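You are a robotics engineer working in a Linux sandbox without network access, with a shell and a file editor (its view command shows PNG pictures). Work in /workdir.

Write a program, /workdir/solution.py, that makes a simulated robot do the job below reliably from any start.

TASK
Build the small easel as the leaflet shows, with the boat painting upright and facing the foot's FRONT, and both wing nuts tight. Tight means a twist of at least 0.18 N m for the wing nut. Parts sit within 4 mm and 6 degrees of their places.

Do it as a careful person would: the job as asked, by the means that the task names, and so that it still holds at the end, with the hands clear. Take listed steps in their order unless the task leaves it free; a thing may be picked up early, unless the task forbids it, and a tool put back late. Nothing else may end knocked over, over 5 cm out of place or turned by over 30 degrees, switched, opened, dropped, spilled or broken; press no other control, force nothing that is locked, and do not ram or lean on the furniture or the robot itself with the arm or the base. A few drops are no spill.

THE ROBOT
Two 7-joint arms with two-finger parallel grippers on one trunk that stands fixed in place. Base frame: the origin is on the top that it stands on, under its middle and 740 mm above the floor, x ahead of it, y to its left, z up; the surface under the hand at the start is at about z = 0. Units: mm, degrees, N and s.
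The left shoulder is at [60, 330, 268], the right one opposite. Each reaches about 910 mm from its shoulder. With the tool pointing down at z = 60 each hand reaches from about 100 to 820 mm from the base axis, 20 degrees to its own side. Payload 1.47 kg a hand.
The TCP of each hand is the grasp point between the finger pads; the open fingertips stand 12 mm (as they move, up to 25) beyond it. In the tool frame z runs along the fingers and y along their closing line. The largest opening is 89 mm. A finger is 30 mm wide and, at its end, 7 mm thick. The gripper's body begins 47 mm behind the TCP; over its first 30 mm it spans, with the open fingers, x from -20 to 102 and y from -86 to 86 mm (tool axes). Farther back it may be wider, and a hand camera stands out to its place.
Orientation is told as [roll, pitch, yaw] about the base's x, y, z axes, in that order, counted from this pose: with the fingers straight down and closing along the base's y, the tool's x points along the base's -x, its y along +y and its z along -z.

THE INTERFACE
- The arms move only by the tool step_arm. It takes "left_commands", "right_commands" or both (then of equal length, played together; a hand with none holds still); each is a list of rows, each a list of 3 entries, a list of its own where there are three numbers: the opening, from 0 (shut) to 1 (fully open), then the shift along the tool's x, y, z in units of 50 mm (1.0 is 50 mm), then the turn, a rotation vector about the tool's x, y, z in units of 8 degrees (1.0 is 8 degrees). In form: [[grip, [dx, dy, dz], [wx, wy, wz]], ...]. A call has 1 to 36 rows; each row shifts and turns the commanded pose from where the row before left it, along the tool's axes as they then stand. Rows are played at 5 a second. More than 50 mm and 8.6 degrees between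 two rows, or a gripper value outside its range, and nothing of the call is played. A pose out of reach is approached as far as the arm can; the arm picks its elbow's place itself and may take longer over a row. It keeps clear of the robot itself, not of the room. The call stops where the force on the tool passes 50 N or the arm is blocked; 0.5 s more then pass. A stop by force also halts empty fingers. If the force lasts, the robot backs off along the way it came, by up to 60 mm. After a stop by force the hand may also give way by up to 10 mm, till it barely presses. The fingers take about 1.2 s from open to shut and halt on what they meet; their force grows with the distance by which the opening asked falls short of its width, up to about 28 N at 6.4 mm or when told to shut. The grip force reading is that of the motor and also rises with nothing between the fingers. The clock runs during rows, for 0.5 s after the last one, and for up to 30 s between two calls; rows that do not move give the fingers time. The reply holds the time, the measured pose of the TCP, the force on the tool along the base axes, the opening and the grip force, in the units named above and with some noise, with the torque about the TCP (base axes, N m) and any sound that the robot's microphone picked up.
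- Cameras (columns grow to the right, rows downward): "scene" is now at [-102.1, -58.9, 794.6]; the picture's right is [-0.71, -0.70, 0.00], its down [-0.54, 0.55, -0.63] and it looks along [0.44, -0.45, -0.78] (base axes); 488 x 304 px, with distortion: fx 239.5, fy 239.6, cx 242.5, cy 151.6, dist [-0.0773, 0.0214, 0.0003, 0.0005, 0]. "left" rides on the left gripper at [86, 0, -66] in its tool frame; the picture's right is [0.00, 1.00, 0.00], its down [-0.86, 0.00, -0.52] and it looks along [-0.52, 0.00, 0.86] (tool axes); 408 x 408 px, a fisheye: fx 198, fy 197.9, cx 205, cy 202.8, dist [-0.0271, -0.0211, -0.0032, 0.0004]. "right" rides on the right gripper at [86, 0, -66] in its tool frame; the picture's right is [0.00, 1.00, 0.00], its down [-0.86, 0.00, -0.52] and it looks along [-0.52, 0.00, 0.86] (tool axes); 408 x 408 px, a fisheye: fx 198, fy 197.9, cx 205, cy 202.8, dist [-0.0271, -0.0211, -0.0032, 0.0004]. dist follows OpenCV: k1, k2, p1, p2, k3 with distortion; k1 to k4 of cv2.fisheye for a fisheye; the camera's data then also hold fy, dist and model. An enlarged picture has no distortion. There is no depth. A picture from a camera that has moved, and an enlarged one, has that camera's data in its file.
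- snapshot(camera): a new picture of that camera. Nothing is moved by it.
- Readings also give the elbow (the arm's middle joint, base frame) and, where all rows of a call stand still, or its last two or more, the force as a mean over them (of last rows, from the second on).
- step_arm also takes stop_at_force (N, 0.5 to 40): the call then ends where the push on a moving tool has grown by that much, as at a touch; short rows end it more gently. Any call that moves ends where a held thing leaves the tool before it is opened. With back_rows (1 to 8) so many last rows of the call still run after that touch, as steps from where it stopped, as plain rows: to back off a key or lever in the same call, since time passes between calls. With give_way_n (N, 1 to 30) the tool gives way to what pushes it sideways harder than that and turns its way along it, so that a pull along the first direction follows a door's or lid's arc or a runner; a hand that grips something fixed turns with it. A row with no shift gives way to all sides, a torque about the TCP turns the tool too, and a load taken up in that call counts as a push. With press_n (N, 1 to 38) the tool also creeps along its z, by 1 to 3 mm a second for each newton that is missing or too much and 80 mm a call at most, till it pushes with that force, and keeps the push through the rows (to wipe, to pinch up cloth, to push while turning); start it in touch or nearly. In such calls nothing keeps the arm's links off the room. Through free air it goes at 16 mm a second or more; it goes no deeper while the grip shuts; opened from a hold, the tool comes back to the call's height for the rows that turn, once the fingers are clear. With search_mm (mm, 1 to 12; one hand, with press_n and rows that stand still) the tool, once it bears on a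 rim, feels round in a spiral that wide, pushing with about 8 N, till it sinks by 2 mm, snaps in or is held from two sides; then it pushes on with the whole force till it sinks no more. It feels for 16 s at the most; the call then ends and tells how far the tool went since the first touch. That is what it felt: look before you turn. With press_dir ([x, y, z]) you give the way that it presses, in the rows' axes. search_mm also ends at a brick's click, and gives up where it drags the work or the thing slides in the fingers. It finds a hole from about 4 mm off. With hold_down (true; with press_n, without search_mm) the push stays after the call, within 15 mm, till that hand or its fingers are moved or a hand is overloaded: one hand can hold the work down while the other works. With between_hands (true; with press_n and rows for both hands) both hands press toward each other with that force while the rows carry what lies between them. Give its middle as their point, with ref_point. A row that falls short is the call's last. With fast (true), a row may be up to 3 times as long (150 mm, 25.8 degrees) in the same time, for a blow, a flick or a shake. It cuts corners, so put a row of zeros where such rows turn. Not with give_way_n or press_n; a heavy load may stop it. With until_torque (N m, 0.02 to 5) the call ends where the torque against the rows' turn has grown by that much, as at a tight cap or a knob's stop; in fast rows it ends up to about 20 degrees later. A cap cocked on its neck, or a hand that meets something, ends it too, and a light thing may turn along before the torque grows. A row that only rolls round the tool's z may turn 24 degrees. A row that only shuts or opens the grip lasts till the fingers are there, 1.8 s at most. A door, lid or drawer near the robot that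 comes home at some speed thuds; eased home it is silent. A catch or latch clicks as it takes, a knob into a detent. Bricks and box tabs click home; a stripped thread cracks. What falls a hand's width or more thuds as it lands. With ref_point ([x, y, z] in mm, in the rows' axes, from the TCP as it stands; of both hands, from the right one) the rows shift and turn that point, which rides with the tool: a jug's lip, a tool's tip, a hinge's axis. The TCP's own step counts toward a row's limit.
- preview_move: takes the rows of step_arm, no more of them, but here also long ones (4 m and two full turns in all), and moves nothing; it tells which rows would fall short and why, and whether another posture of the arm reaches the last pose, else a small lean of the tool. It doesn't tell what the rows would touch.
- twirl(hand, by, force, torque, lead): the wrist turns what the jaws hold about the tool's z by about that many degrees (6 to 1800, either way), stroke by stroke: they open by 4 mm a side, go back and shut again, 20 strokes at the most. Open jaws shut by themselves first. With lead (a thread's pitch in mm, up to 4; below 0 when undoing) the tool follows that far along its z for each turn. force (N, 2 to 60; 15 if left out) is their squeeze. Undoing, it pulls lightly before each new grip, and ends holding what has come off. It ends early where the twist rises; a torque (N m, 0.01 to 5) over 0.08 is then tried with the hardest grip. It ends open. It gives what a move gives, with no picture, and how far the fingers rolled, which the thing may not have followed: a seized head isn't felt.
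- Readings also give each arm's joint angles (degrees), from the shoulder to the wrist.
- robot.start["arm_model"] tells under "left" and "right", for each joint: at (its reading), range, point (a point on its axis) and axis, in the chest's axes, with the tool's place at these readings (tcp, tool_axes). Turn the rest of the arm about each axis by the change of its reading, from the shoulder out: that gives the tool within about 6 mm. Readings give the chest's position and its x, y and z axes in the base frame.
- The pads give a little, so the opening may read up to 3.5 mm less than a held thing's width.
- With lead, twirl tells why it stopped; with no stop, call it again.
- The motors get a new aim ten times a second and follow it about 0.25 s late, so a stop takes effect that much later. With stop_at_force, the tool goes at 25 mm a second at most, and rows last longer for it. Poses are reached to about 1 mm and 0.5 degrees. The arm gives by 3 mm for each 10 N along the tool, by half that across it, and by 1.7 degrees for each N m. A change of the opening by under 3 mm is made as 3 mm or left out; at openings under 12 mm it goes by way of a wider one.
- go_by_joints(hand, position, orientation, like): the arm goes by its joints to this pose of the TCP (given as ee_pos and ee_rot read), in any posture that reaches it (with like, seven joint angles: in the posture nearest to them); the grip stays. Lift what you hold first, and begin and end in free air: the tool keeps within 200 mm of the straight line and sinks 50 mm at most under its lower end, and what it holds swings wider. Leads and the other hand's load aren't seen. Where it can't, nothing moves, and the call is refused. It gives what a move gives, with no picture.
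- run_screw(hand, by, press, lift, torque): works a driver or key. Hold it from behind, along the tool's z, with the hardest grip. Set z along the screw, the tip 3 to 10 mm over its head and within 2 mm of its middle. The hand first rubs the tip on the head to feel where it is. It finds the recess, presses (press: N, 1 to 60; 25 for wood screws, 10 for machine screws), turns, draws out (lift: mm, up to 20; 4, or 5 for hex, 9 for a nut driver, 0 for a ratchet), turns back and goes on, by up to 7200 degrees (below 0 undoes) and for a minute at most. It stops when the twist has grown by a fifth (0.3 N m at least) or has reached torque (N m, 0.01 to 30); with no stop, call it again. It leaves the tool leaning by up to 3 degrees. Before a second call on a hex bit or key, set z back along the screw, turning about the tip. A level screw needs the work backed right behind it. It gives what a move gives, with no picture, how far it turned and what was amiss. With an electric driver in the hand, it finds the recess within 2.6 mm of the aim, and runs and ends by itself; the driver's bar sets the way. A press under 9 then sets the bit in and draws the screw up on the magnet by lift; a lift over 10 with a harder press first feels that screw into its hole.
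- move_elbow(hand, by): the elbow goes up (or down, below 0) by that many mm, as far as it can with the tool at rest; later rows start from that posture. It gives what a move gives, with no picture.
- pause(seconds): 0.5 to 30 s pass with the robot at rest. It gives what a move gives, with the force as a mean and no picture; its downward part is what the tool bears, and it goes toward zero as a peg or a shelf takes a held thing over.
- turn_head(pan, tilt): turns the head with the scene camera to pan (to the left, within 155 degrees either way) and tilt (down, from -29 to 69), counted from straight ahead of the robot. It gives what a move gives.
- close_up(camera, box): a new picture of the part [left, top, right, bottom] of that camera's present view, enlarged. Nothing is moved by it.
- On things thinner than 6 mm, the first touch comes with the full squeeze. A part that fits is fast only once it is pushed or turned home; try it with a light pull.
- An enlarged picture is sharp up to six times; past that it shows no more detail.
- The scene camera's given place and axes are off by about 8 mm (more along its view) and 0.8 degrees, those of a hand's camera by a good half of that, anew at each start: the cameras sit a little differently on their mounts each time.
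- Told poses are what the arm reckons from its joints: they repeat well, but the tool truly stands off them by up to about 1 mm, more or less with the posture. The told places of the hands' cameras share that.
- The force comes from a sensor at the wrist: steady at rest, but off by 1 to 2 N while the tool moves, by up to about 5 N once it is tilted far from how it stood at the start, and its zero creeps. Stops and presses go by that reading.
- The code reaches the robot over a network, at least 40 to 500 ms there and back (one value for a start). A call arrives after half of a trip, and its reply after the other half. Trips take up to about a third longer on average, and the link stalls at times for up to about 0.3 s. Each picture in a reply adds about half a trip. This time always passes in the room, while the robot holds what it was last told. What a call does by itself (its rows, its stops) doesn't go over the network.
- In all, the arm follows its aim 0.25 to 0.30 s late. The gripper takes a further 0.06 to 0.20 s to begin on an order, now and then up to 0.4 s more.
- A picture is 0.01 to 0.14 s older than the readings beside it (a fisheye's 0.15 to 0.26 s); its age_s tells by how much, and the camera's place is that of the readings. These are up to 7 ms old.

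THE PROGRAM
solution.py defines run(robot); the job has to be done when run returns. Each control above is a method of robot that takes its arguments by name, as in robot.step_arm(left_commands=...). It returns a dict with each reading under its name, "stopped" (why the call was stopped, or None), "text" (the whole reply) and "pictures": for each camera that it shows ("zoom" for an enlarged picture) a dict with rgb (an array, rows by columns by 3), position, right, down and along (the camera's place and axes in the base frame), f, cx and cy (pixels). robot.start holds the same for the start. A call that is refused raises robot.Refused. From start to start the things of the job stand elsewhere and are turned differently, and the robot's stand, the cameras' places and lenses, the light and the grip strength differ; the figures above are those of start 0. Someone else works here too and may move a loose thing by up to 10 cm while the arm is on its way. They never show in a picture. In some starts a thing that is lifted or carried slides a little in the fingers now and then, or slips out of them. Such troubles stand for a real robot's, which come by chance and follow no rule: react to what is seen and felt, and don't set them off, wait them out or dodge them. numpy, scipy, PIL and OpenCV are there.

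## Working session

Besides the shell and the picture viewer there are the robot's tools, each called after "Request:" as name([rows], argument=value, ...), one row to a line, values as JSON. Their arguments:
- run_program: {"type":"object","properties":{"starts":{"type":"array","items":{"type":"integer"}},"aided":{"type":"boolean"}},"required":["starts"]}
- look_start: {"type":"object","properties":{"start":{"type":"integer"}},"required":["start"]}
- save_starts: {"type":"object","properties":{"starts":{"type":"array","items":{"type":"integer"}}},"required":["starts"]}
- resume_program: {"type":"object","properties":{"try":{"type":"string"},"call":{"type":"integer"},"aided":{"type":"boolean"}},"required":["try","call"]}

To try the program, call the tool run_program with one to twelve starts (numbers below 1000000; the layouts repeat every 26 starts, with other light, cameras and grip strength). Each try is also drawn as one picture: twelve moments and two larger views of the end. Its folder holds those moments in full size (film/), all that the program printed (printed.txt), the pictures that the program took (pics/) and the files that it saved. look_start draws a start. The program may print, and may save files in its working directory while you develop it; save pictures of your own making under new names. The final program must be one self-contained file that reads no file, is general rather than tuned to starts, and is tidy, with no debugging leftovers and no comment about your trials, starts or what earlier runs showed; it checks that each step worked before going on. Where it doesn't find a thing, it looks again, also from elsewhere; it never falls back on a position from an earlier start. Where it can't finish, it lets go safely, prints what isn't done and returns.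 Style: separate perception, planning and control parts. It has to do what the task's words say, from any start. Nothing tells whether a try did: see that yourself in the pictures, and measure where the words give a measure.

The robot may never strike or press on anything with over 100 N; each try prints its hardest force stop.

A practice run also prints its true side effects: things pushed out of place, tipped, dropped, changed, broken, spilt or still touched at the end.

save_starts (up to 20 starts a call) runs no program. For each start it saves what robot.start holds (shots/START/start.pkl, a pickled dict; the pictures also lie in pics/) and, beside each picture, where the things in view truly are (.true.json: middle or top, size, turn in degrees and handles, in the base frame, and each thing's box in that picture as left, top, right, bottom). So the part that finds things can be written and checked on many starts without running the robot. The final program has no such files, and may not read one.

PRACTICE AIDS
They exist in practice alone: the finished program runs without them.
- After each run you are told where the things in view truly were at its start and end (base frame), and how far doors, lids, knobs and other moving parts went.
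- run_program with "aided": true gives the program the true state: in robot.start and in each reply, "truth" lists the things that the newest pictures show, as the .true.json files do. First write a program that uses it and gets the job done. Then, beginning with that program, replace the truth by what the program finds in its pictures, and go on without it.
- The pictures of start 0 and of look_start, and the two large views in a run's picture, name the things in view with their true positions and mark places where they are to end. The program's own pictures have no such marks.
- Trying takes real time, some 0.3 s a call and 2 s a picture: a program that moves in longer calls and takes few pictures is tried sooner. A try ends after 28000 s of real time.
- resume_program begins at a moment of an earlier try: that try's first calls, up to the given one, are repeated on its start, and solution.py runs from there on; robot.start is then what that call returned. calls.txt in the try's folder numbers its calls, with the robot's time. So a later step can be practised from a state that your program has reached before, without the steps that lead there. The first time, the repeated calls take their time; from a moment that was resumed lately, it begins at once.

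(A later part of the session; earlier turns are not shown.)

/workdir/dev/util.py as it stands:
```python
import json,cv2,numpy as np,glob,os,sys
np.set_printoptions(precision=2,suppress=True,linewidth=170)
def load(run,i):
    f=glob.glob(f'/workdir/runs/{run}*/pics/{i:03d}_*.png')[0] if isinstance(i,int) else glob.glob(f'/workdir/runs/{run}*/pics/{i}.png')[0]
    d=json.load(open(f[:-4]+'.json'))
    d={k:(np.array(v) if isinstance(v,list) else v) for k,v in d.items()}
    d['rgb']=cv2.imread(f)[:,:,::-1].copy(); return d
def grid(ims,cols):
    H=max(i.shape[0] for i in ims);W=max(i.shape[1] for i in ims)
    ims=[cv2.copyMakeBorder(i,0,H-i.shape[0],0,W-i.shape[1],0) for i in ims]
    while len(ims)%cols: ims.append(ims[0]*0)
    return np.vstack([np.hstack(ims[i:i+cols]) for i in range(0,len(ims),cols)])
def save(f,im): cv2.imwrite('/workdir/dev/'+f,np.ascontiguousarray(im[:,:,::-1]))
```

View /workdir/dev/o.png

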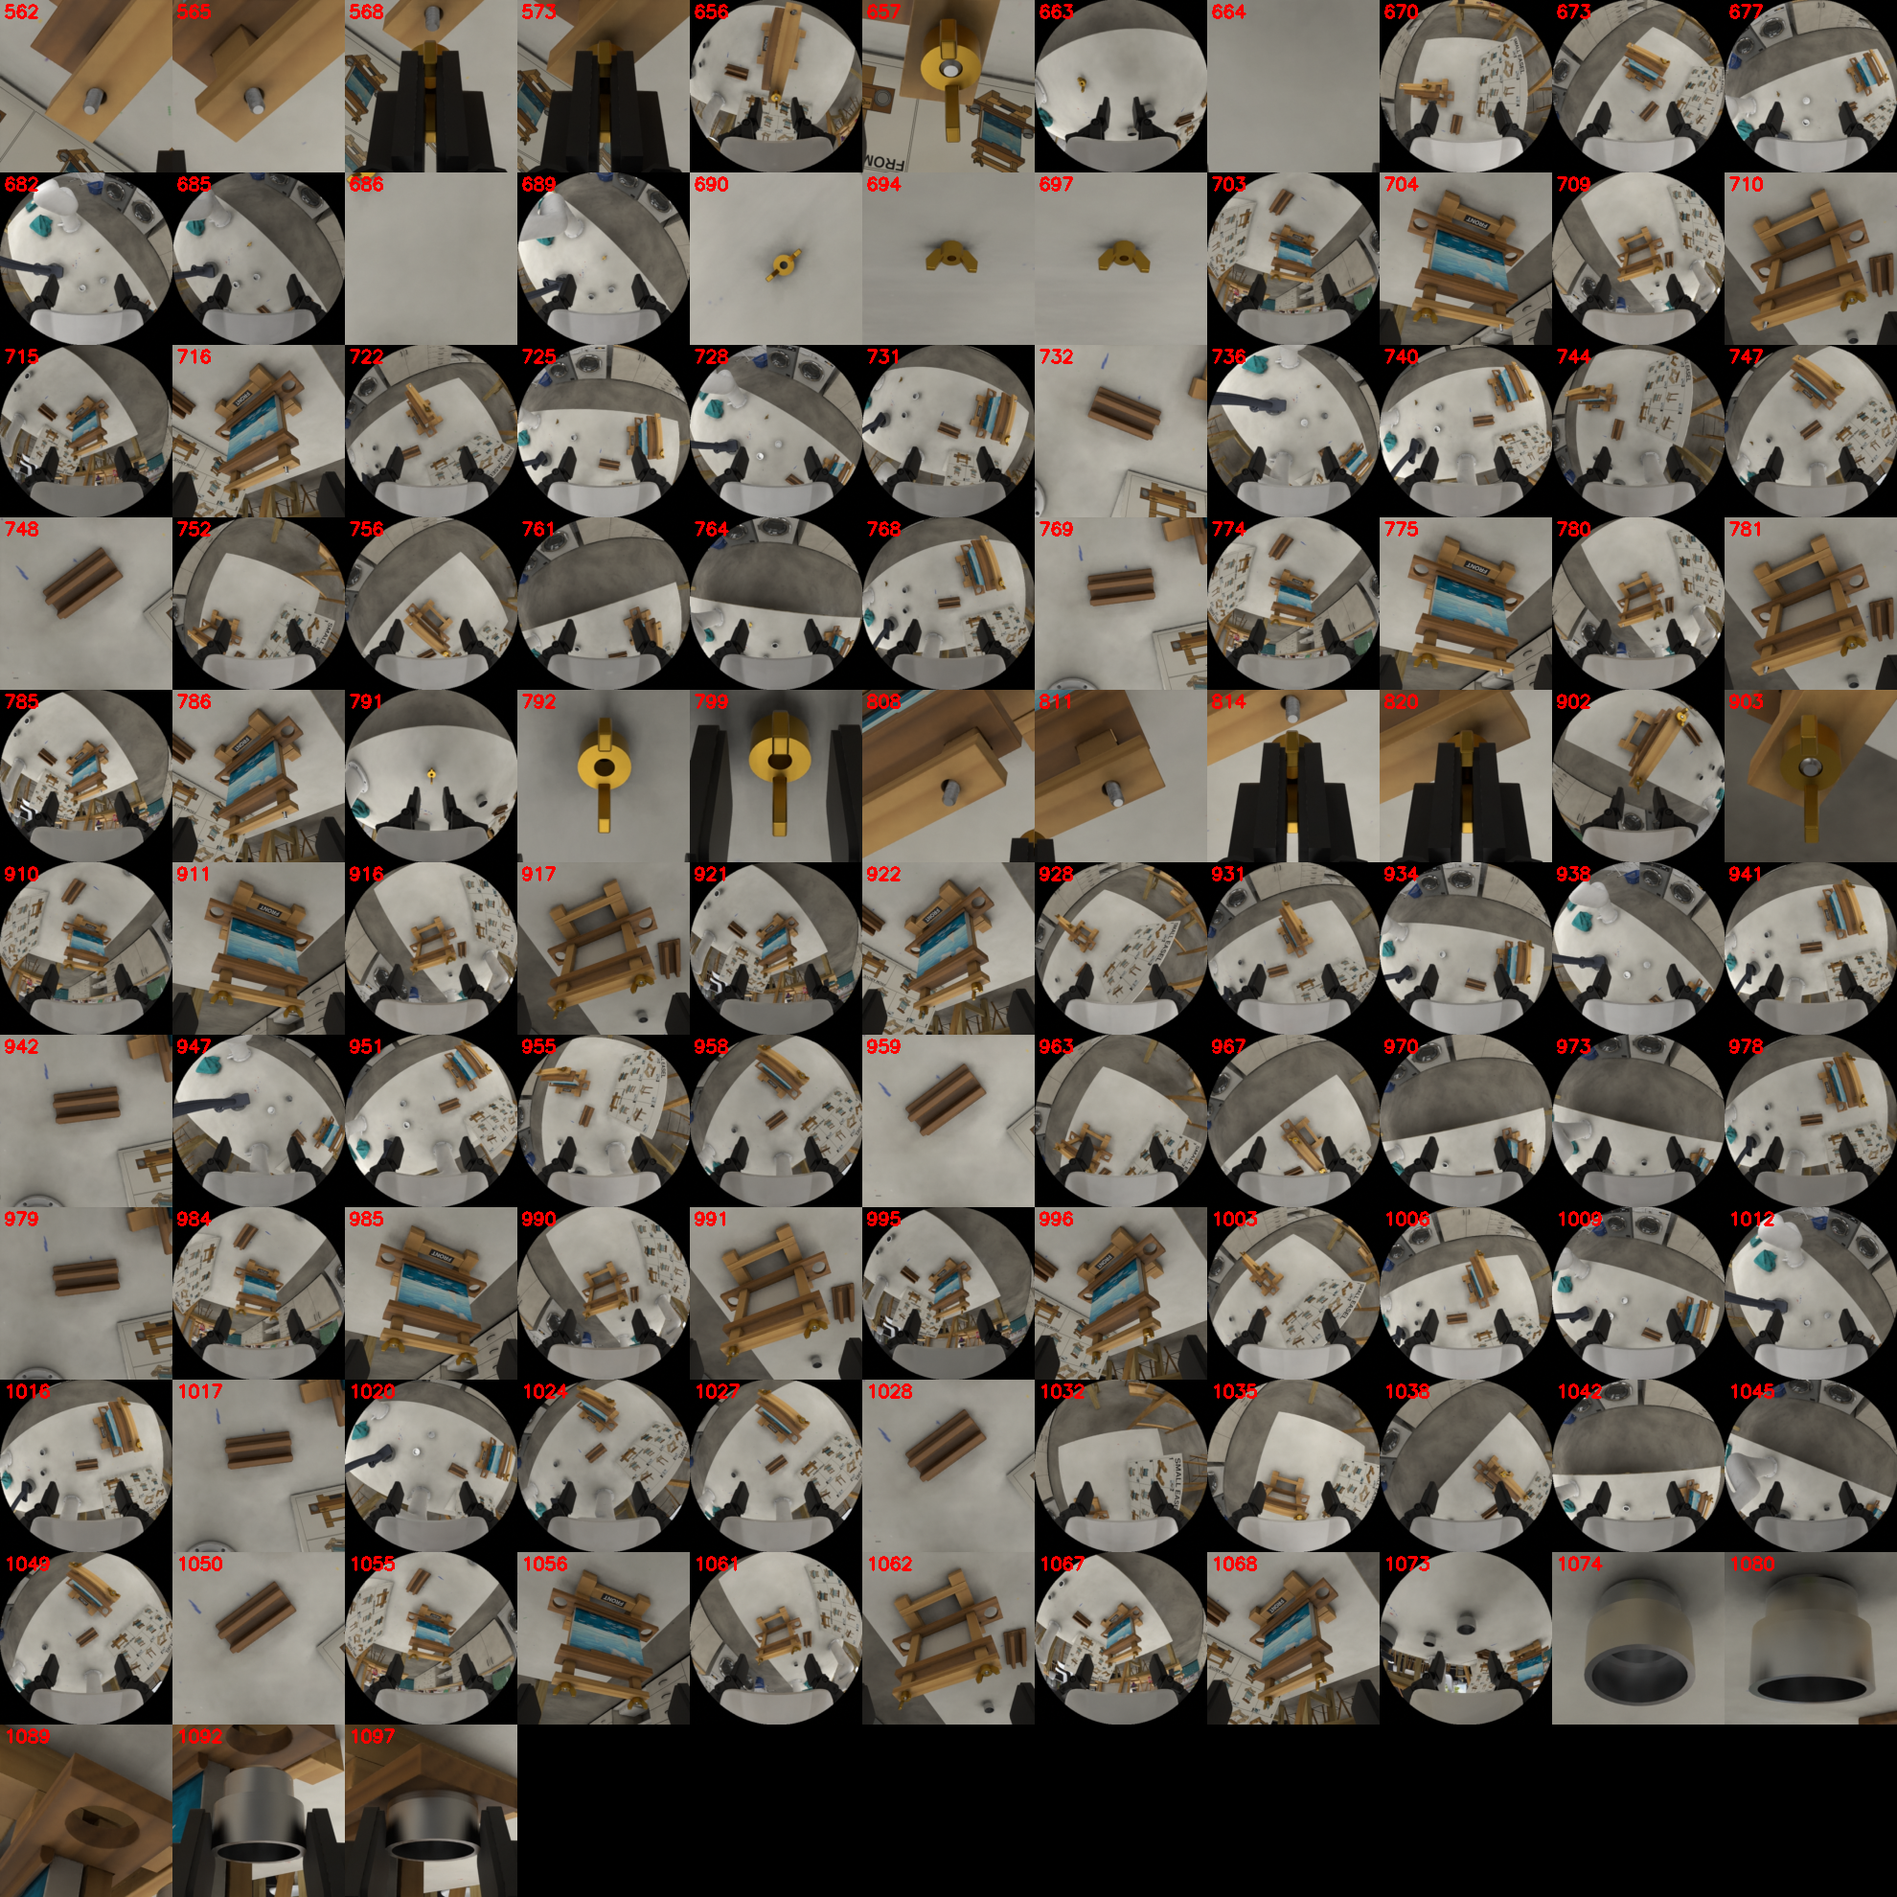

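```bash
cd /workdir/dev; cat lib.py; cat aid.py | head -120; cat ../runs/079_start275/pics/704_zoom.json; tail -1 ../runs/079_start275/calls.txt; ls ../runs/079_start275/pics/*.png | sed 's|.*/||' | sort -n | tail -12 | tr '\n' ' '
```

```text
import glob as _g
for _f in sorted(_g.glob('/workdir/dev/src/*.py')): exec(compile(open(_f).read(),_f,'exec'))
exec(open('/workdir/dev/aid.py').read())
print=builtins.print; out=lambda *a,**k:builtins.print(*a,**k)
from util import *
import pickle,time
from layouts import truth
def dump(run,n):
    d=pickle.load(open(_g.glob(f'/workdir/runs/{run}*/n{n:03d}_*.pkl')[0],'rb')); d['kind']=KINDS[d['kind']]
    d['views']=[View(p,m,[(hand_shape(round(d['opening'])),T)]) for p,m,T in d['views']]; return d
def start(s): return pickle.load(open(f'/workdir/shots/{s}/start.pkl','rb'))
def worst(pl,tools,bulk,without):
    b=bulk.at(tools); out=[]
    for t in pl.scene:
        if t in without: continue
        g=b.gaps(t.kind.shape.boxes.at(t.pose,t.doubt)); out.append((round(g.min(),1),t.kind.name,int(g.argmin()%len(bulk.radii))))
    for o,n in((pl.trunk,'trunk'),(TABLE,'table')): g=b.gaps(o); out.append((round(g.min(),1),n,int(g.argmin()%len(bulk.radii))))
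    return [(float(a),b,c) for a,b,c in sorted(out)[:2]]
def planner(scene,s=0):
    ch=Chain(start(s),'right'); pl=Planner(ch,trunk_boxes(ch,Chain(start(s),'left')),scene); pl.extend_ground(); return pl
def setup(s):
    scene=Scene(things_of(truth(s)))
    for t in scene: t.doubt=5 if t.kind is LEAFLET else 1
    return scene,planner(scene,s)
def whypick(pl,th,grasps,n=8):
    ob=pl.obstacles([th]); k=0
    for g in sorted(grasps,key=lambda g:g.cost):
        tool=th.pose@g.tool
        if tool[2,2]>-.4: continue
        p=pl.picking(tool,ob,g.width); Q,ok=pl.chain.postures(tool)
        print('  pick %.1f'%g.cost,g.tool[:3,3].round(),'lean %.0f'%np.degrees(np.arcsin(tool[2,0])),p and round(p[2],1),worst(pl,line(raised(tool,55),tool),hand_boxes(g.width+6),[th]),Q[0,0].round(),ok[0,0],pl.arm_room(Q[0,:1],ob).round())
        k+=1
        if k>=n: break
def upto(s,n):
    scene,pl=setup(s); foot=scene.foot
    for kind in LEAFLET_STEPS[:n]:
        th=max(scene.loose(kind),key=lambda t:t.pose[2,2]); th.place=scene.free_places(kind)[0]; th.pose=foot.pose@th.place
    return scene,pl
def topview(scene,extra=(),k=.45,title=''):
    im=np.full((int(950*k),int(1300*k),3),255,np.uint8); P=lambda p:np.c_[(330-p[:,1])*k,(900-p[:,0])*k].astype(np.int32)
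    for r in(300,500,700): cv2.circle(im,tuple(P(np.array([[60,-330]]))[0].tolist()),int(r*k),(220,220,220))
    for t in scene:
        for s in t.kind.shape.solids: cv2.polylines(im,[cv2.convexHull(P(apply(t.pose,s)))],True,(0,0,0),1,cv2.LINE_AA)
    for b,c in extra:
        for F,h in zip(b.frames,b.halves): cv2.polylines(im,[cv2.convexHull(P(apply(F,box_corners(np.c_[-h,h]))))],True,c,1,cv2.LINE_AA)
    cv2.putText(im,title,(5,20),0,.6,(0,0,0)); return im
def ck(run,call=1e9):
    f=open(_g.glob(f'/workdir/runs/{run}*/ck.pkl')[0],'rb'); best=None
    while f.peek(1):
        c,d=pickle.load(f)
        if c<=call: best=d
    scene=Scene(Thing(KINDS[k],T,dd,None if p is None else KINDS[k].places[p]) for k,T,dd,p in best['things'])
    return scene,planner(scene),best
def surveys(): return sorted(_g.glob('/workdir/runs/04[12]_*/survey.pkl'),key=lambda f:int(f.split('start')[1].split('/')[0])%26)
def survey(f,calibrated=False):
    d=pickle.load(open(f,'rb')); m=d['mount'] if calibrated else None
    V=lambda l:[View(p,m,[(hand_shape(89),T)]) for p,T in l]
    d['start']=int(f.split('start')[1].split('/')[0])
    d['inner']=V(d['inner'][-4:]); d['outer']=V(d['outer']); d['close']=[(KINDS[k],T,V(l)) for k,T,l in d['close']]
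    d['things']=[Thing(KINDS[k],T) for k,T in d['things']]
    return d
def kept(run,call=None):
    fs=sorted(_g.glob(f'/workdir/runs/{run}*/k*_inspect.pkl')); f=fs[-1] if call is None else [f for f in fs if int(os.path.basename(f)[1:5])<=call][-1]
    d=pickle.load(open(f,'rb')); scene,pl,c=ck(run,d['call'])
    return scene,[View(p,m,[(hand_shape(round(d['opening'])),T)]) for p,m,T in d['views']]

NAMES={'canvas clamp':CLAMP,'canvas holder':HOLDER,'dipper cup':CUP,'easel foot':FOOT,'easel ledge':LEDGE,'easel upright':UPRIGHT,'head rail':HEAD_RAIL,'leaflet':LEAFLET,'notched back rail':RAIL,'small boat painting':PAINTING,'wing nut':NUT}
def things_of(tr):
    out=[]
    for t in tr:
        k=NAMES.get(t['name'])
        if k is None: continue
        x,y,z=t['centre']
        if k is LEAFLET: out.append(Thing(k,shift(x,y)@turn(Z,t['yaw']),5)); continue
        T=k.resting(x,y,t['yaw']+90*(k is UPRIGHT),1 if (k is NUT and t['tilt']>45) else 0)
        if k is PAINTING: T=raised(T,8)
        out.append(Thing(k,T,1.5))
    return out
np.set_printoptions(precision=2,suppress=True,linewidth=170)
_n=[0]
import builtins
def out(*a,**k):
    k.pop('flush',None)
    with open('log.txt','a') as f: builtins.print(*a,file=f,**k)
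def print(*a,**k):
    out(*a,**k)
    if str(a[0] if a else '').startswith(('Setback','Not done','The easel')): builtins.print(f'[{_calls[0]}]',*a,**k)
def draw(view,items,k=1.5,others=()):
    im=cv2.resize(view.rgb,None,fx=k,fy=k,interpolation=cv2.INTER_CUBIC)
    for sh,T in items:
        sc=EdgeScan(view,sh,T,T,2,others)
        if sc.count:
            for p,o in zip(sc.pixels,sc.outline): cv2.circle(im,tuple(np.round((p*k+(k-1)/2)*8).astype(int)),7,(0,255,0) if o else (0,128,255),-1,cv2.LINE_AA,3)
    return im
KINDS=[FOOT,RAIL,UPRIGHT,LEDGE,PAINTING,CLAMP,HEAD_RAIL,NUT,CUP,HOLDER,LEAFLET]
DUMP=True; RESUME=None; _B=[None]; _calls=[0]
class Spy:
    def __init__(s,r): s._r=r; s.start=r.start; s.Refused=r.Refused
    def __getattr__(s,k):
        f=getattr(s._r,k)
        def g(**a):
            try: return f(**a)
            finally: _calls[0]+=1
        return g
def checkpoint():
    import pickle
    b=_B[0]
    if b is None: return
    d=dict(things=[(KINDS.index(t.kind),t.pose,t.doubt,None if t.place is None else [i for i,P in enumerate(t.kind.places) if P is t.place][0]) for t in b.scene],
      mount=b.arm.mount,grip=b.arm.grip,held=None if b.held is None else b.scene.index(b.held),hold=None if b.hold is None else vars(b.hold),
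      extra={k:v for k,v in vars(b).items() if isinstance(v,(np.ndarray,float,int))},table=b.planner.ground,gains=b.arm.gains,lens={k:v for k,v in b.arm.lens.picture.items() if k!='rgb'})
    with open('ck.pkl','ab') as f: pickle.dump((_calls[0],d),f)
def restore(robot,d):
    robot.start['pictures']={'right':dict(d['lens'],rgb=np.zeros((408,408,3),np.uint8)),'left':dict(d['lens'],rgb=np.zeros((408,408,3),np.uint8))}
    b=Builder(robot); _B[0]=b
    b.scene+=[Thing(KINDS[k],T,dd,None if p is None else KINDS[k].places[p]) for k,T,dd,p in d['things']]
    b.arm.gains=d.get('gains',np.ones(3)); b.arm.mount,b.arm.grip=d['mount'],d['grip']; vars(b).update(d['extra'])
    if d['table'] is not None: b.planner.ground=d['table']
    if d['held'] is not None: b.held,b.hold=b.scene[d['held']],Grasp(**d['hold'])
    return b
def note(tag,*a):
    checkpoint(); out(f'[{_calls[0]}]',end=' ')
    if len(a)>1 and isinstance(a[1],Fit):
        th,fit,views=a[:3]; P=a[3] if len(a)>3 else pose(th.middle); sh=a[4] if len(a)>4 else th.kind.shape
        _n[0]+=1
        out(f'{tag}#{_n[0]}',th.kind.name,'sup %.2f n %d'%(fit.support,fit.points),pose_twist(inverse(P)@fit.pose@inverse(th.pose)@P),flush=True)
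        if tag in('hold','SLID') and DUMP:
            for t in _B[0].arm.readings.get('truth',[]):
                if NAMES.get(t['name']) is th.kind and np.linalg.norm(t['centre']-th.middle)<20: print('    truth-fit',(t['centre']-apply(fit.pose,th.kind.shape.middle))@P[:3,:3])
        if DUMP:
            import pickle; pickle.dump(dict(kind=KINDS.index(th.kind),guess=th.pose,fit=fit.pose,pivot=P,views=[(v.picture,v.mount,v.blockers[0][1] if v.blockers else None) for v in views],opening=_B[0].arm.opening),open(f'n{_n[0]:03d}_{tag}.pkl','wb'))
        ims=[draw(v,[(sh,fit.pose)]) for v in views[:4]]
        if ims: cv2.imwrite(f'n{_n[0]:03d}_{tag}.jpg',np.hstack(ims)[:,:,::-1])
    else: out(tag,*[round(float(x),2) if isinstance(x,(float,np.floating)) else x for x in a],flush=True)
def aided_setup(robot):
    """both arms up, left parked, things from the truth"""
    robot=Spy(robot)
    if RESUME:
        import pickle,base64; _calls[0],d=pickle.loads(base64.b64decode(RESUME)); return restore(robot,d)
    b=_B[0]=Builder(robot); L=Arm(robot,'left'); tr={}
    def add(r):
        for t in r.get('truth',[]): tr[(t['name'],round(t['centre'][0]/10),round(t['centre'][1]/10))]=t
    add(robot.start)
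    L.glide(raised(L.tool,50)); L.swing(PARKED)
    b.arm.readings=L.readings; b.arm.glide(raised(b.arm.tool,50))
    b.arm.swing(b.arm.chain.postures(pose((400,-250,380),TOOL_DOWN)@turn(Z,180))[0][0,0])
    add(robot.snapshot(camera='right')); add(robot.snapshot(camera='scene')); add(robot.snapshot(camera='left'))
    b.scene+=things_of(tr.values()); b.planner.extend_ground(); print(len(b.scene),'things')
    return b
def keep(tag,views,more=None):
    import pickle; checkpoint()
    pickle.dump(dict(more=more,truth=_B[0].arm.readings.get('truth'),call=_calls[0],views=[(v.picture,v.mount,v.blockers[0][1] if v.blockers else None) for v in views],opening=_B[0].arm.opening),open(f'k{_calls[0]:04d}_{tag}.pkl','wb'))

DROP=[]; _rng=[None]
def drop_test(b,tr):
    """emulate a slip: DROP holds (kind name, farthest way, tilt)"""
    hit=[d for d in DROP if d[0]==tr.thing.kind.name]
    if not hit: return
    DROP.remove(hit[0]); _,far,tilt=hit[0]; arm=b.arm
    if _rng[0] is None: _rng[0]=np.random.default_rng(int(arm.lens.rgb.sum()))
    r=_rng[0]
    dep,postures,arr=b.planner.way(arm.posture,tr.entry,b.bulk,b.planner.obstacles([b.held]),True)
    q=[arm.chain.solve(dep,arm.posture)[0][0],*postures]
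    tools=np.vstack([line(arm.aim,dep,3)]+[arm.chain.forward(np.linspace(a,c,60))[0] for a,c in zip(q,q[1:])])
    s=np.r_[0,np.cumsum([max(apart(a,c)[0],2.5*apart(a,c)[1]) for a,c in zip(tools,tools[1:])])]
    at=r.uniform(far/4,far); pick=lambda a,c:[tools[min(np.searchsorted(s,x),len(s)-1)] for x in np.arange(a,c,14)]
    if arm.follow(pick(0,at)): raise Setback('harness blocked')
    lean=turn(X,r.choice([-1,1])*tilt)
    if tilt: arm.glide(raised(arm.aim,20)@lean)
    note('DROP',tr.thing.kind.name,apply(arm.tool@inverse(b.hold.tool),tr.thing.kind.shape.middle).round())
    arm.grip=min(1,(arm.opening+14)/WIDEST)
    arm.follow([raised(T,20*bool(tilt))@lean for T in pick(at,at+55)]); arm.rest(); arm.jaws(0)
    r=arm.robot.snapshot(camera='right')
    print('   truth',[(t['centre'],t['yaw'],t['tilt']) for t in r.get('truth',[]) if NAMES.get(t['name']) is tr.thing.kind])
    b.check_hold()
{"position": [295.4, -215.3, 370.7], "right": [0.304, 0.9526, -0.0015], "down": [0.6118, -0.194, 0.7668], "along": [0.7303, -0.2341, -0.6419], "f": 440.5, "cx": 206.8, "cy": 232.3, "age_s": 0.221}1100 1789.2 s close_up
1127_zoom.png 1130_zoom.png 1133_zoom.png 1140_zoom.png 1144_right.png 1145_zoom.png 1152_right.png 1153_zoom.png 1158_right.png 1159_zoom.png 1163_right.png 1164_zoom.png 
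```

```bash
cd /workdir; cmp solution.py /tmp/final_077.py && echo same; ls dev dev/src; wc -l dev/src/*; grep -n "def seen_in_place" -A75 dev/src/e_search.py
```

```text
same
dev:
aid.py
base.py
build.py
d2.py
d3.py
d4.py
dims.py
ed.py
kin0.py
lay.png
layouts.py
lib.py
lib0.py
m.png
m2.png
models0.py
mont.py
o.png
o106.png
o108.png
o115.png
o119.png
o131.png
o140.png
o2.py
ortho.py
pre.py
rec.out
rep.py
sheet.py
src
synth.py
t.py
t1.py
t2.py
tb.py
tc.py
td.py
tesc.py
tf.py
tflip.py
tgap.py
tk.py
tl.py
tl2.py
tm.py
tp.py
tplan.a
tplan.b
tplan.new
tplan.out
tplan.out2
tplan.py
tplan.syn
tplan.syn2
tq.py
tr.py
ts.py
tw.py
util.py
x1.py
x10.py
x2.py
x3.py
x4.py
x5.py
x6.py
x7.py
x8.py
x9.py

dev/src:
a_geometry.py
b_shapes.py
c_catalogue.py
d_vision.py
e_search.py
f_kinematics.py
g_planning.py
h_control.py
i_worker.py
i_worker2.py
j_job.py
   106 dev/src/a_geometry.py
   188 dev/src/b_shapes.py
   355 dev/src/c_catalogue.py
   258 dev/src/d_vision.py
   322 dev/src/e_search.py
   109 dev/src/f_kinematics.py
   577 dev/src/g_planning.py
   145 dev/src/h_control.py
   273 dev/src/i_worker.py
   173 dev/src/i_worker2.py
   326 dev/src/j_job.py
  2832 total
223:def seen_in_place(part, views, scene, least):
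224-    """The pose in which the views show a part in its place on the easel, or None if they do not."""
225-    kind, seat = part.kind, scene.foot.pose @ part.place
226-    guesses, spread, slack = [seat], [1.5, 1.5, 1.5, 0.7, 0.7, 1], 0
227-    if kind is PAINTING:
228-        guesses = [seat @ shift(x=x) for x in (0, -8, 8, -16, 16)]
229-    if kind is NUT:
230-        guesses = [shift(z=-THREAD / 2) @ seat @ turn(Z, yaw) for yaw in range(0, 180, 30)]
231-        spread, slack = [1.5, 1.5, 2.5, 0.3, 0.3, 15], THREAD / 2
232-    fits = [fit_shape(kind.shape, guess, views, spread, others=scene.around(part)) for guess in guesses]
233-    fit = max(fits, key=lambda fit: fit.support * fit.merit * fit.points)
234-    off = np.abs(apply(fit.pose, kind.shape.middle) - apply(guesses[0], kind.shape.middle)) - slack * Z
235-    backward = kind is PAINTING and picture_faces_front(fit.pose, views, scene) is False
236-    if kind is CLAMP:
237-        right, wrong = (evidence(kind.shape, T, views, scene.around(part)) for T in kind.either_way(fit.pose))
238-        backward = wrong > 1.7 * right > 0
239-    print('final', kind.name, len(views), round(fit.support, 2), fit.points, pose_twist(inverse(seat) @ fit.pose).round(1), backward)  # DEV
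240-    return fit.pose if fit.support > least and off.max() < 4 and not backward else None
241-
242-
243-def leaflet_near(thing, views):
244-    """The leaflet's pose, measured anew round this one; None if the views do not bear it out."""
245-    x, y, yaw = *thing.pose[:2, 3], bearing(thing.pose[:3, 0])
246-    table = TableMap(views, box(x - 300, x + 300, y - 300, y + 300, 0, 0))
247-    found = table.guesses(LEAFLET, 0.42, yaw + np.arange(-6, 7))
248-    return found[0].thing().pose if found else None
249-
250-
251-def recognise(rivals, views, scene):
252-    """Of the guesses for one spot, the thing that close views from above bear out best; or None."""
253-    best, highest = None, 0
254-    if rivals[0].kind is NUT:
255-        rivals = [replace(rivals[0], rest=rest) for rest in range(len(NUT.rests))]
256-    for guess in rivals:
257-        for turned in range(0, 360, 45 if guess.kind is NUT else 180):
258-            thing = guess.thing(turned)
259-            fit = measure(thing, views, scene, 8, 18 if guess.kind is NUT else None)
260-            merit = fit.merit + 0.5 * guess.score - 0.08 * (guess.rest > 0)
261-            merit += 0.25 * np.log1p(fit.points) * (guess.kind in WOODEN)
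262-            if fit.support > guess.kind.least_support and merit > highest:
263-                best, highest = replace(thing, pose=fit.pose), merit
264-    print('   recognise', [(g.kind.name, g.rest, round(float(g.score), 2)) for g in rivals][:3], '-> none') if best is None else None  # DEV
265-    return best
266-
267-
268-def draped(thing, scene):
269-    """The pose in which a thing would come to lie if it sank straight down onto the table and the low things there."""
270-    offsets = apply(thing.pose, thing.kind.shape.edges[::3, :3]) - thing.middle
271-    columns = (offsets + thing.middle) * [1, 1, 0] + np.arange(1, 60, 2)[:, None, None] * Z
272-    covered = np.zeros(columns.size // 3, bool)
273-    for other in scene:
274-        if other.middle[2] < 60 and np.linalg.norm(other.middle - thing.middle) < 280:
275-            back = inverse(other.pose)
276-            covered |= other.kind.shape.hides(apply(back, columns.reshape(-1, 3)), apply(back, thing.middle + 1e5 * Z))
277-    heights = 2 * covered.reshape(len(columns), -1).sum(0) - offsets[:, 2]
278-    plane = np.c_[np.ones(len(offsets)), offsets[:, :2]]
279-    z, a, b = linprog([1, 0, 0], -plane, -heights, bounds=[(0, None), (-1, 1), (-1, 1)]).x
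280-    return shift(*thing.middle[:2], z) @ turn(np.degrees(np.arctan([b, -a, 0]))) @ pose(-thing.middle) @ thing.pose
281-
282-
283-def fallen_poses(guess, scene):
284-    """The poses to try for a thing that may have fallen: each rest and turn, on the table and on what lies there."""
285-    kind = guess.kind
286-    step, offsets = (45, [0]) if kind in (NUT, CUP) else (180, [0, -15, 15, -30, 30])
287-    for rest, offset in itertools.product(range(len(kind.rests)), offsets):
288-        for turned in range(0, 360 // kind.likeness(rest), step):
289-            thing = replace(guess, rest=rest).thing(turned)
290-            thing.pose = pose(apply(turn(Z, guess.yaw), offset * X)) @ thing.pose
291-            on_others = draped(thing, scene)
292-            if np.abs(apply(on_others - thing.pose, kind.shape.corners)).max() > 4:
293-                yield on_others
294-            if abs(offset) < 20:
295-                yield thing.pose
296-
297-
298-def recognise_fallen(rivals, views, scene):
```

```bash
cd /workdir; cat dev/lib.py; cat runs/079_start275/printed.txt | head -100; ls runs/079_start275 runs/079_start275/pics | head -60
```

```text
import glob as _g
for _f in sorted(_g.glob('/workdir/dev/src/*.py')): exec(compile(open(_f).read(),_f,'exec'))
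exec(open('/workdir/dev/aid.py').read())
print=builtins.print; out=lambda *a,**k:builtins.print(*a,**k)
from util import *
import pickle,time
from layouts import truth
def dump(run,n):
    d=pickle.load(open(_g.glob(f'/workdir/runs/{run}*/n{n:03d}_*.pkl')[0],'rb')); d['kind']=KINDS[d['kind']]
    d['views']=[View(p,m,[(hand_shape(round(d['opening'])),T)]) for p,m,T in d['views']]; return d
def start(s): return pickle.load(open(f'/workdir/shots/{s}/start.pkl','rb'))
def worst(pl,tools,bulk,without):
    b=bulk.at(tools); out=[]
    for t in pl.scene:
        if t in without: continue
        g=b.gaps(t.kind.shape.boxes.at(t.pose,t.doubt)); out.append((round(g.min(),1),t.kind.name,int(g.argmin()%len(bulk.radii))))
    for o,n in((pl.trunk,'trunk'),(TABLE,'table')): g=b.gaps(o); out.append((round(g.min(),1),n,int(g.argmin()%len(bulk.radii))))
    return [(float(a),b,c) for a,b,c in sorted(out)[:2]]
def planner(scene,s=0):
    ch=Chain(start(s),'right'); pl=Planner(ch,trunk_boxes(ch,Chain(start(s),'left')),scene); pl.extend_ground(); return pl
def setup(s):
    scene=Scene(things_of(truth(s)))
    for t in scene: t.doubt=5 if t.kind is LEAFLET else 1
    return scene,planner(scene,s)
def whypick(pl,th,grasps,n=8):
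    ob=pl.obstacles([th]); k=0
    for g in sorted(grasps,key=lambda g:g.cost):
        tool=th.pose@g.tool
        if tool[2,2]>-.4: continue
        p=pl.picking(tool,ob,g.width); Q,ok=pl.chain.postures(tool)
        print('  pick %.1f'%g.cost,g.tool[:3,3].round(),'lean %.0f'%np.degrees(np.arcsin(tool[2,0])),p and round(p[2],1),worst(pl,line(raised(tool,55),tool),hand_boxes(g.width+6),[th]),Q[0,0].round(),ok[0,0],pl.arm_room(Q[0,:1],ob).round())
        k+=1
        if k>=n: break
def upto(s,n):
    scene,pl=setup(s); foot=scene.foot
    for kind in LEAFLET_STEPS[:n]:
        th=max(scene.loose(kind),key=lambda t:t.pose[2,2]); th.place=scene.free_places(kind)[0]; th.pose=foot.pose@th.place
    return scene,pl
def topview(scene,extra=(),k=.45,title=''):
    im=np.full((int(950*k),int(1300*k),3),255,np.uint8); P=lambda p:np.c_[(330-p[:,1])*k,(900-p[:,0])*k].astype(np.int32)
    for r in(300,500,700): cv2.circle(im,tuple(P(np.array([[60,-330]]))[0].tolist()),int(r*k),(220,220,220))
    for t in scene:
        for s in t.kind.shape.solids: cv2.polylines(im,[cv2.convexHull(P(apply(t.pose,s)))],True,(0,0,0),1,cv2.LINE_AA)
    for b,c in extra:
        for F,h in zip(b.frames,b.halves): cv2.polylines(im,[cv2.convexHull(P(apply(F,box_corners(np.c_[-h,h]))))],True,c,1,cv2.LINE_AA)
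    cv2.putText(im,title,(5,20),0,.6,(0,0,0)); return im
def ck(run,call=1e9):
    f=open(_g.glob(f'/workdir/runs/{run}*/ck.pkl')[0],'rb'); best=None
    while f.peek(1):
        c,d=pickle.load(f)
        if c<=call: best=d
    scene=Scene(Thing(KINDS[k],T,dd,None if p is None else KINDS[k].places[p]) for k,T,dd,p in best['things'])
    return scene,planner(scene),best
def surveys(): return sorted(_g.glob('/workdir/runs/04[12]_*/survey.pkl'),key=lambda f:int(f.split('start')[1].split('/')[0])%26)
def survey(f,calibrated=False):
    d=pickle.load(open(f,'rb')); m=d['mount'] if calibrated else None
    V=lambda l:[View(p,m,[(hand_shape(89),T)]) for p,T in l]
    d['start']=int(f.split('start')[1].split('/')[0])
    d['inner']=V(d['inner'][-4:]); d['outer']=V(d['outer']); d['close']=[(KINDS[k],T,V(l)) for k,T,l in d['close']]
    d['things']=[Thing(KINDS[k],T) for k,T in d['things']]
    return d
def kept(run,call=None):
    fs=sorted(_g.glob(f'/workdir/runs/{run}*/k*_inspect.pkl')); f=fs[-1] if call is None else [f for f in fs if int(os.path.basename(f)[1:5])<=call][-1]
    d=pickle.load(open(f,'rb')); scene,pl,c=ck(run,d['call'])
    return scene,[View(p,m,[(hand_shape(round(d['opening'])),T)]) for p,m,T in d['views']]
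Setback: the wing nut is not where it was.
Setback: out of place: painting.
Setback: out of place: painting.
Setback: no loose painting is in sight.
The easel is built, and both wing nuts are tight.
runs/079_start275:
calls.txt
film
film.png
pics
printed.txt
solution.py

runs/079_start275/pics:
000_left.json
000_left.png
000_right.json
000_right.png
000_scene.json
000_scene.png
014_right.json
014_right.png
017_right.json
017_right.png
022_right.json
022_right.png
026_right.json
026_right.png
032_right.json
032_right.png
033_zoom.json
033_zoom.png
039_right.json
039_right.png
040_zoom.json
040_zoom.png
044_right.json
044_right.png
045_zoom.json
045_zoom.png
051_right.json
051_right.png
052_zoom.json
052_zoom.png
057_right.json
057_right.png
058_zoom.json
058_zoom.png
064_right.json
064_right.png
065_zoom.json
065_zoom.png
069_right.json
069_right.png
070_zoom.json
070_zoom.png
074_right.json
074_right.png
075_zoom.json
075_zoom.png
080_right.json
080_right.png
081_zoom.json
081_zoom.png
084_right.json
```

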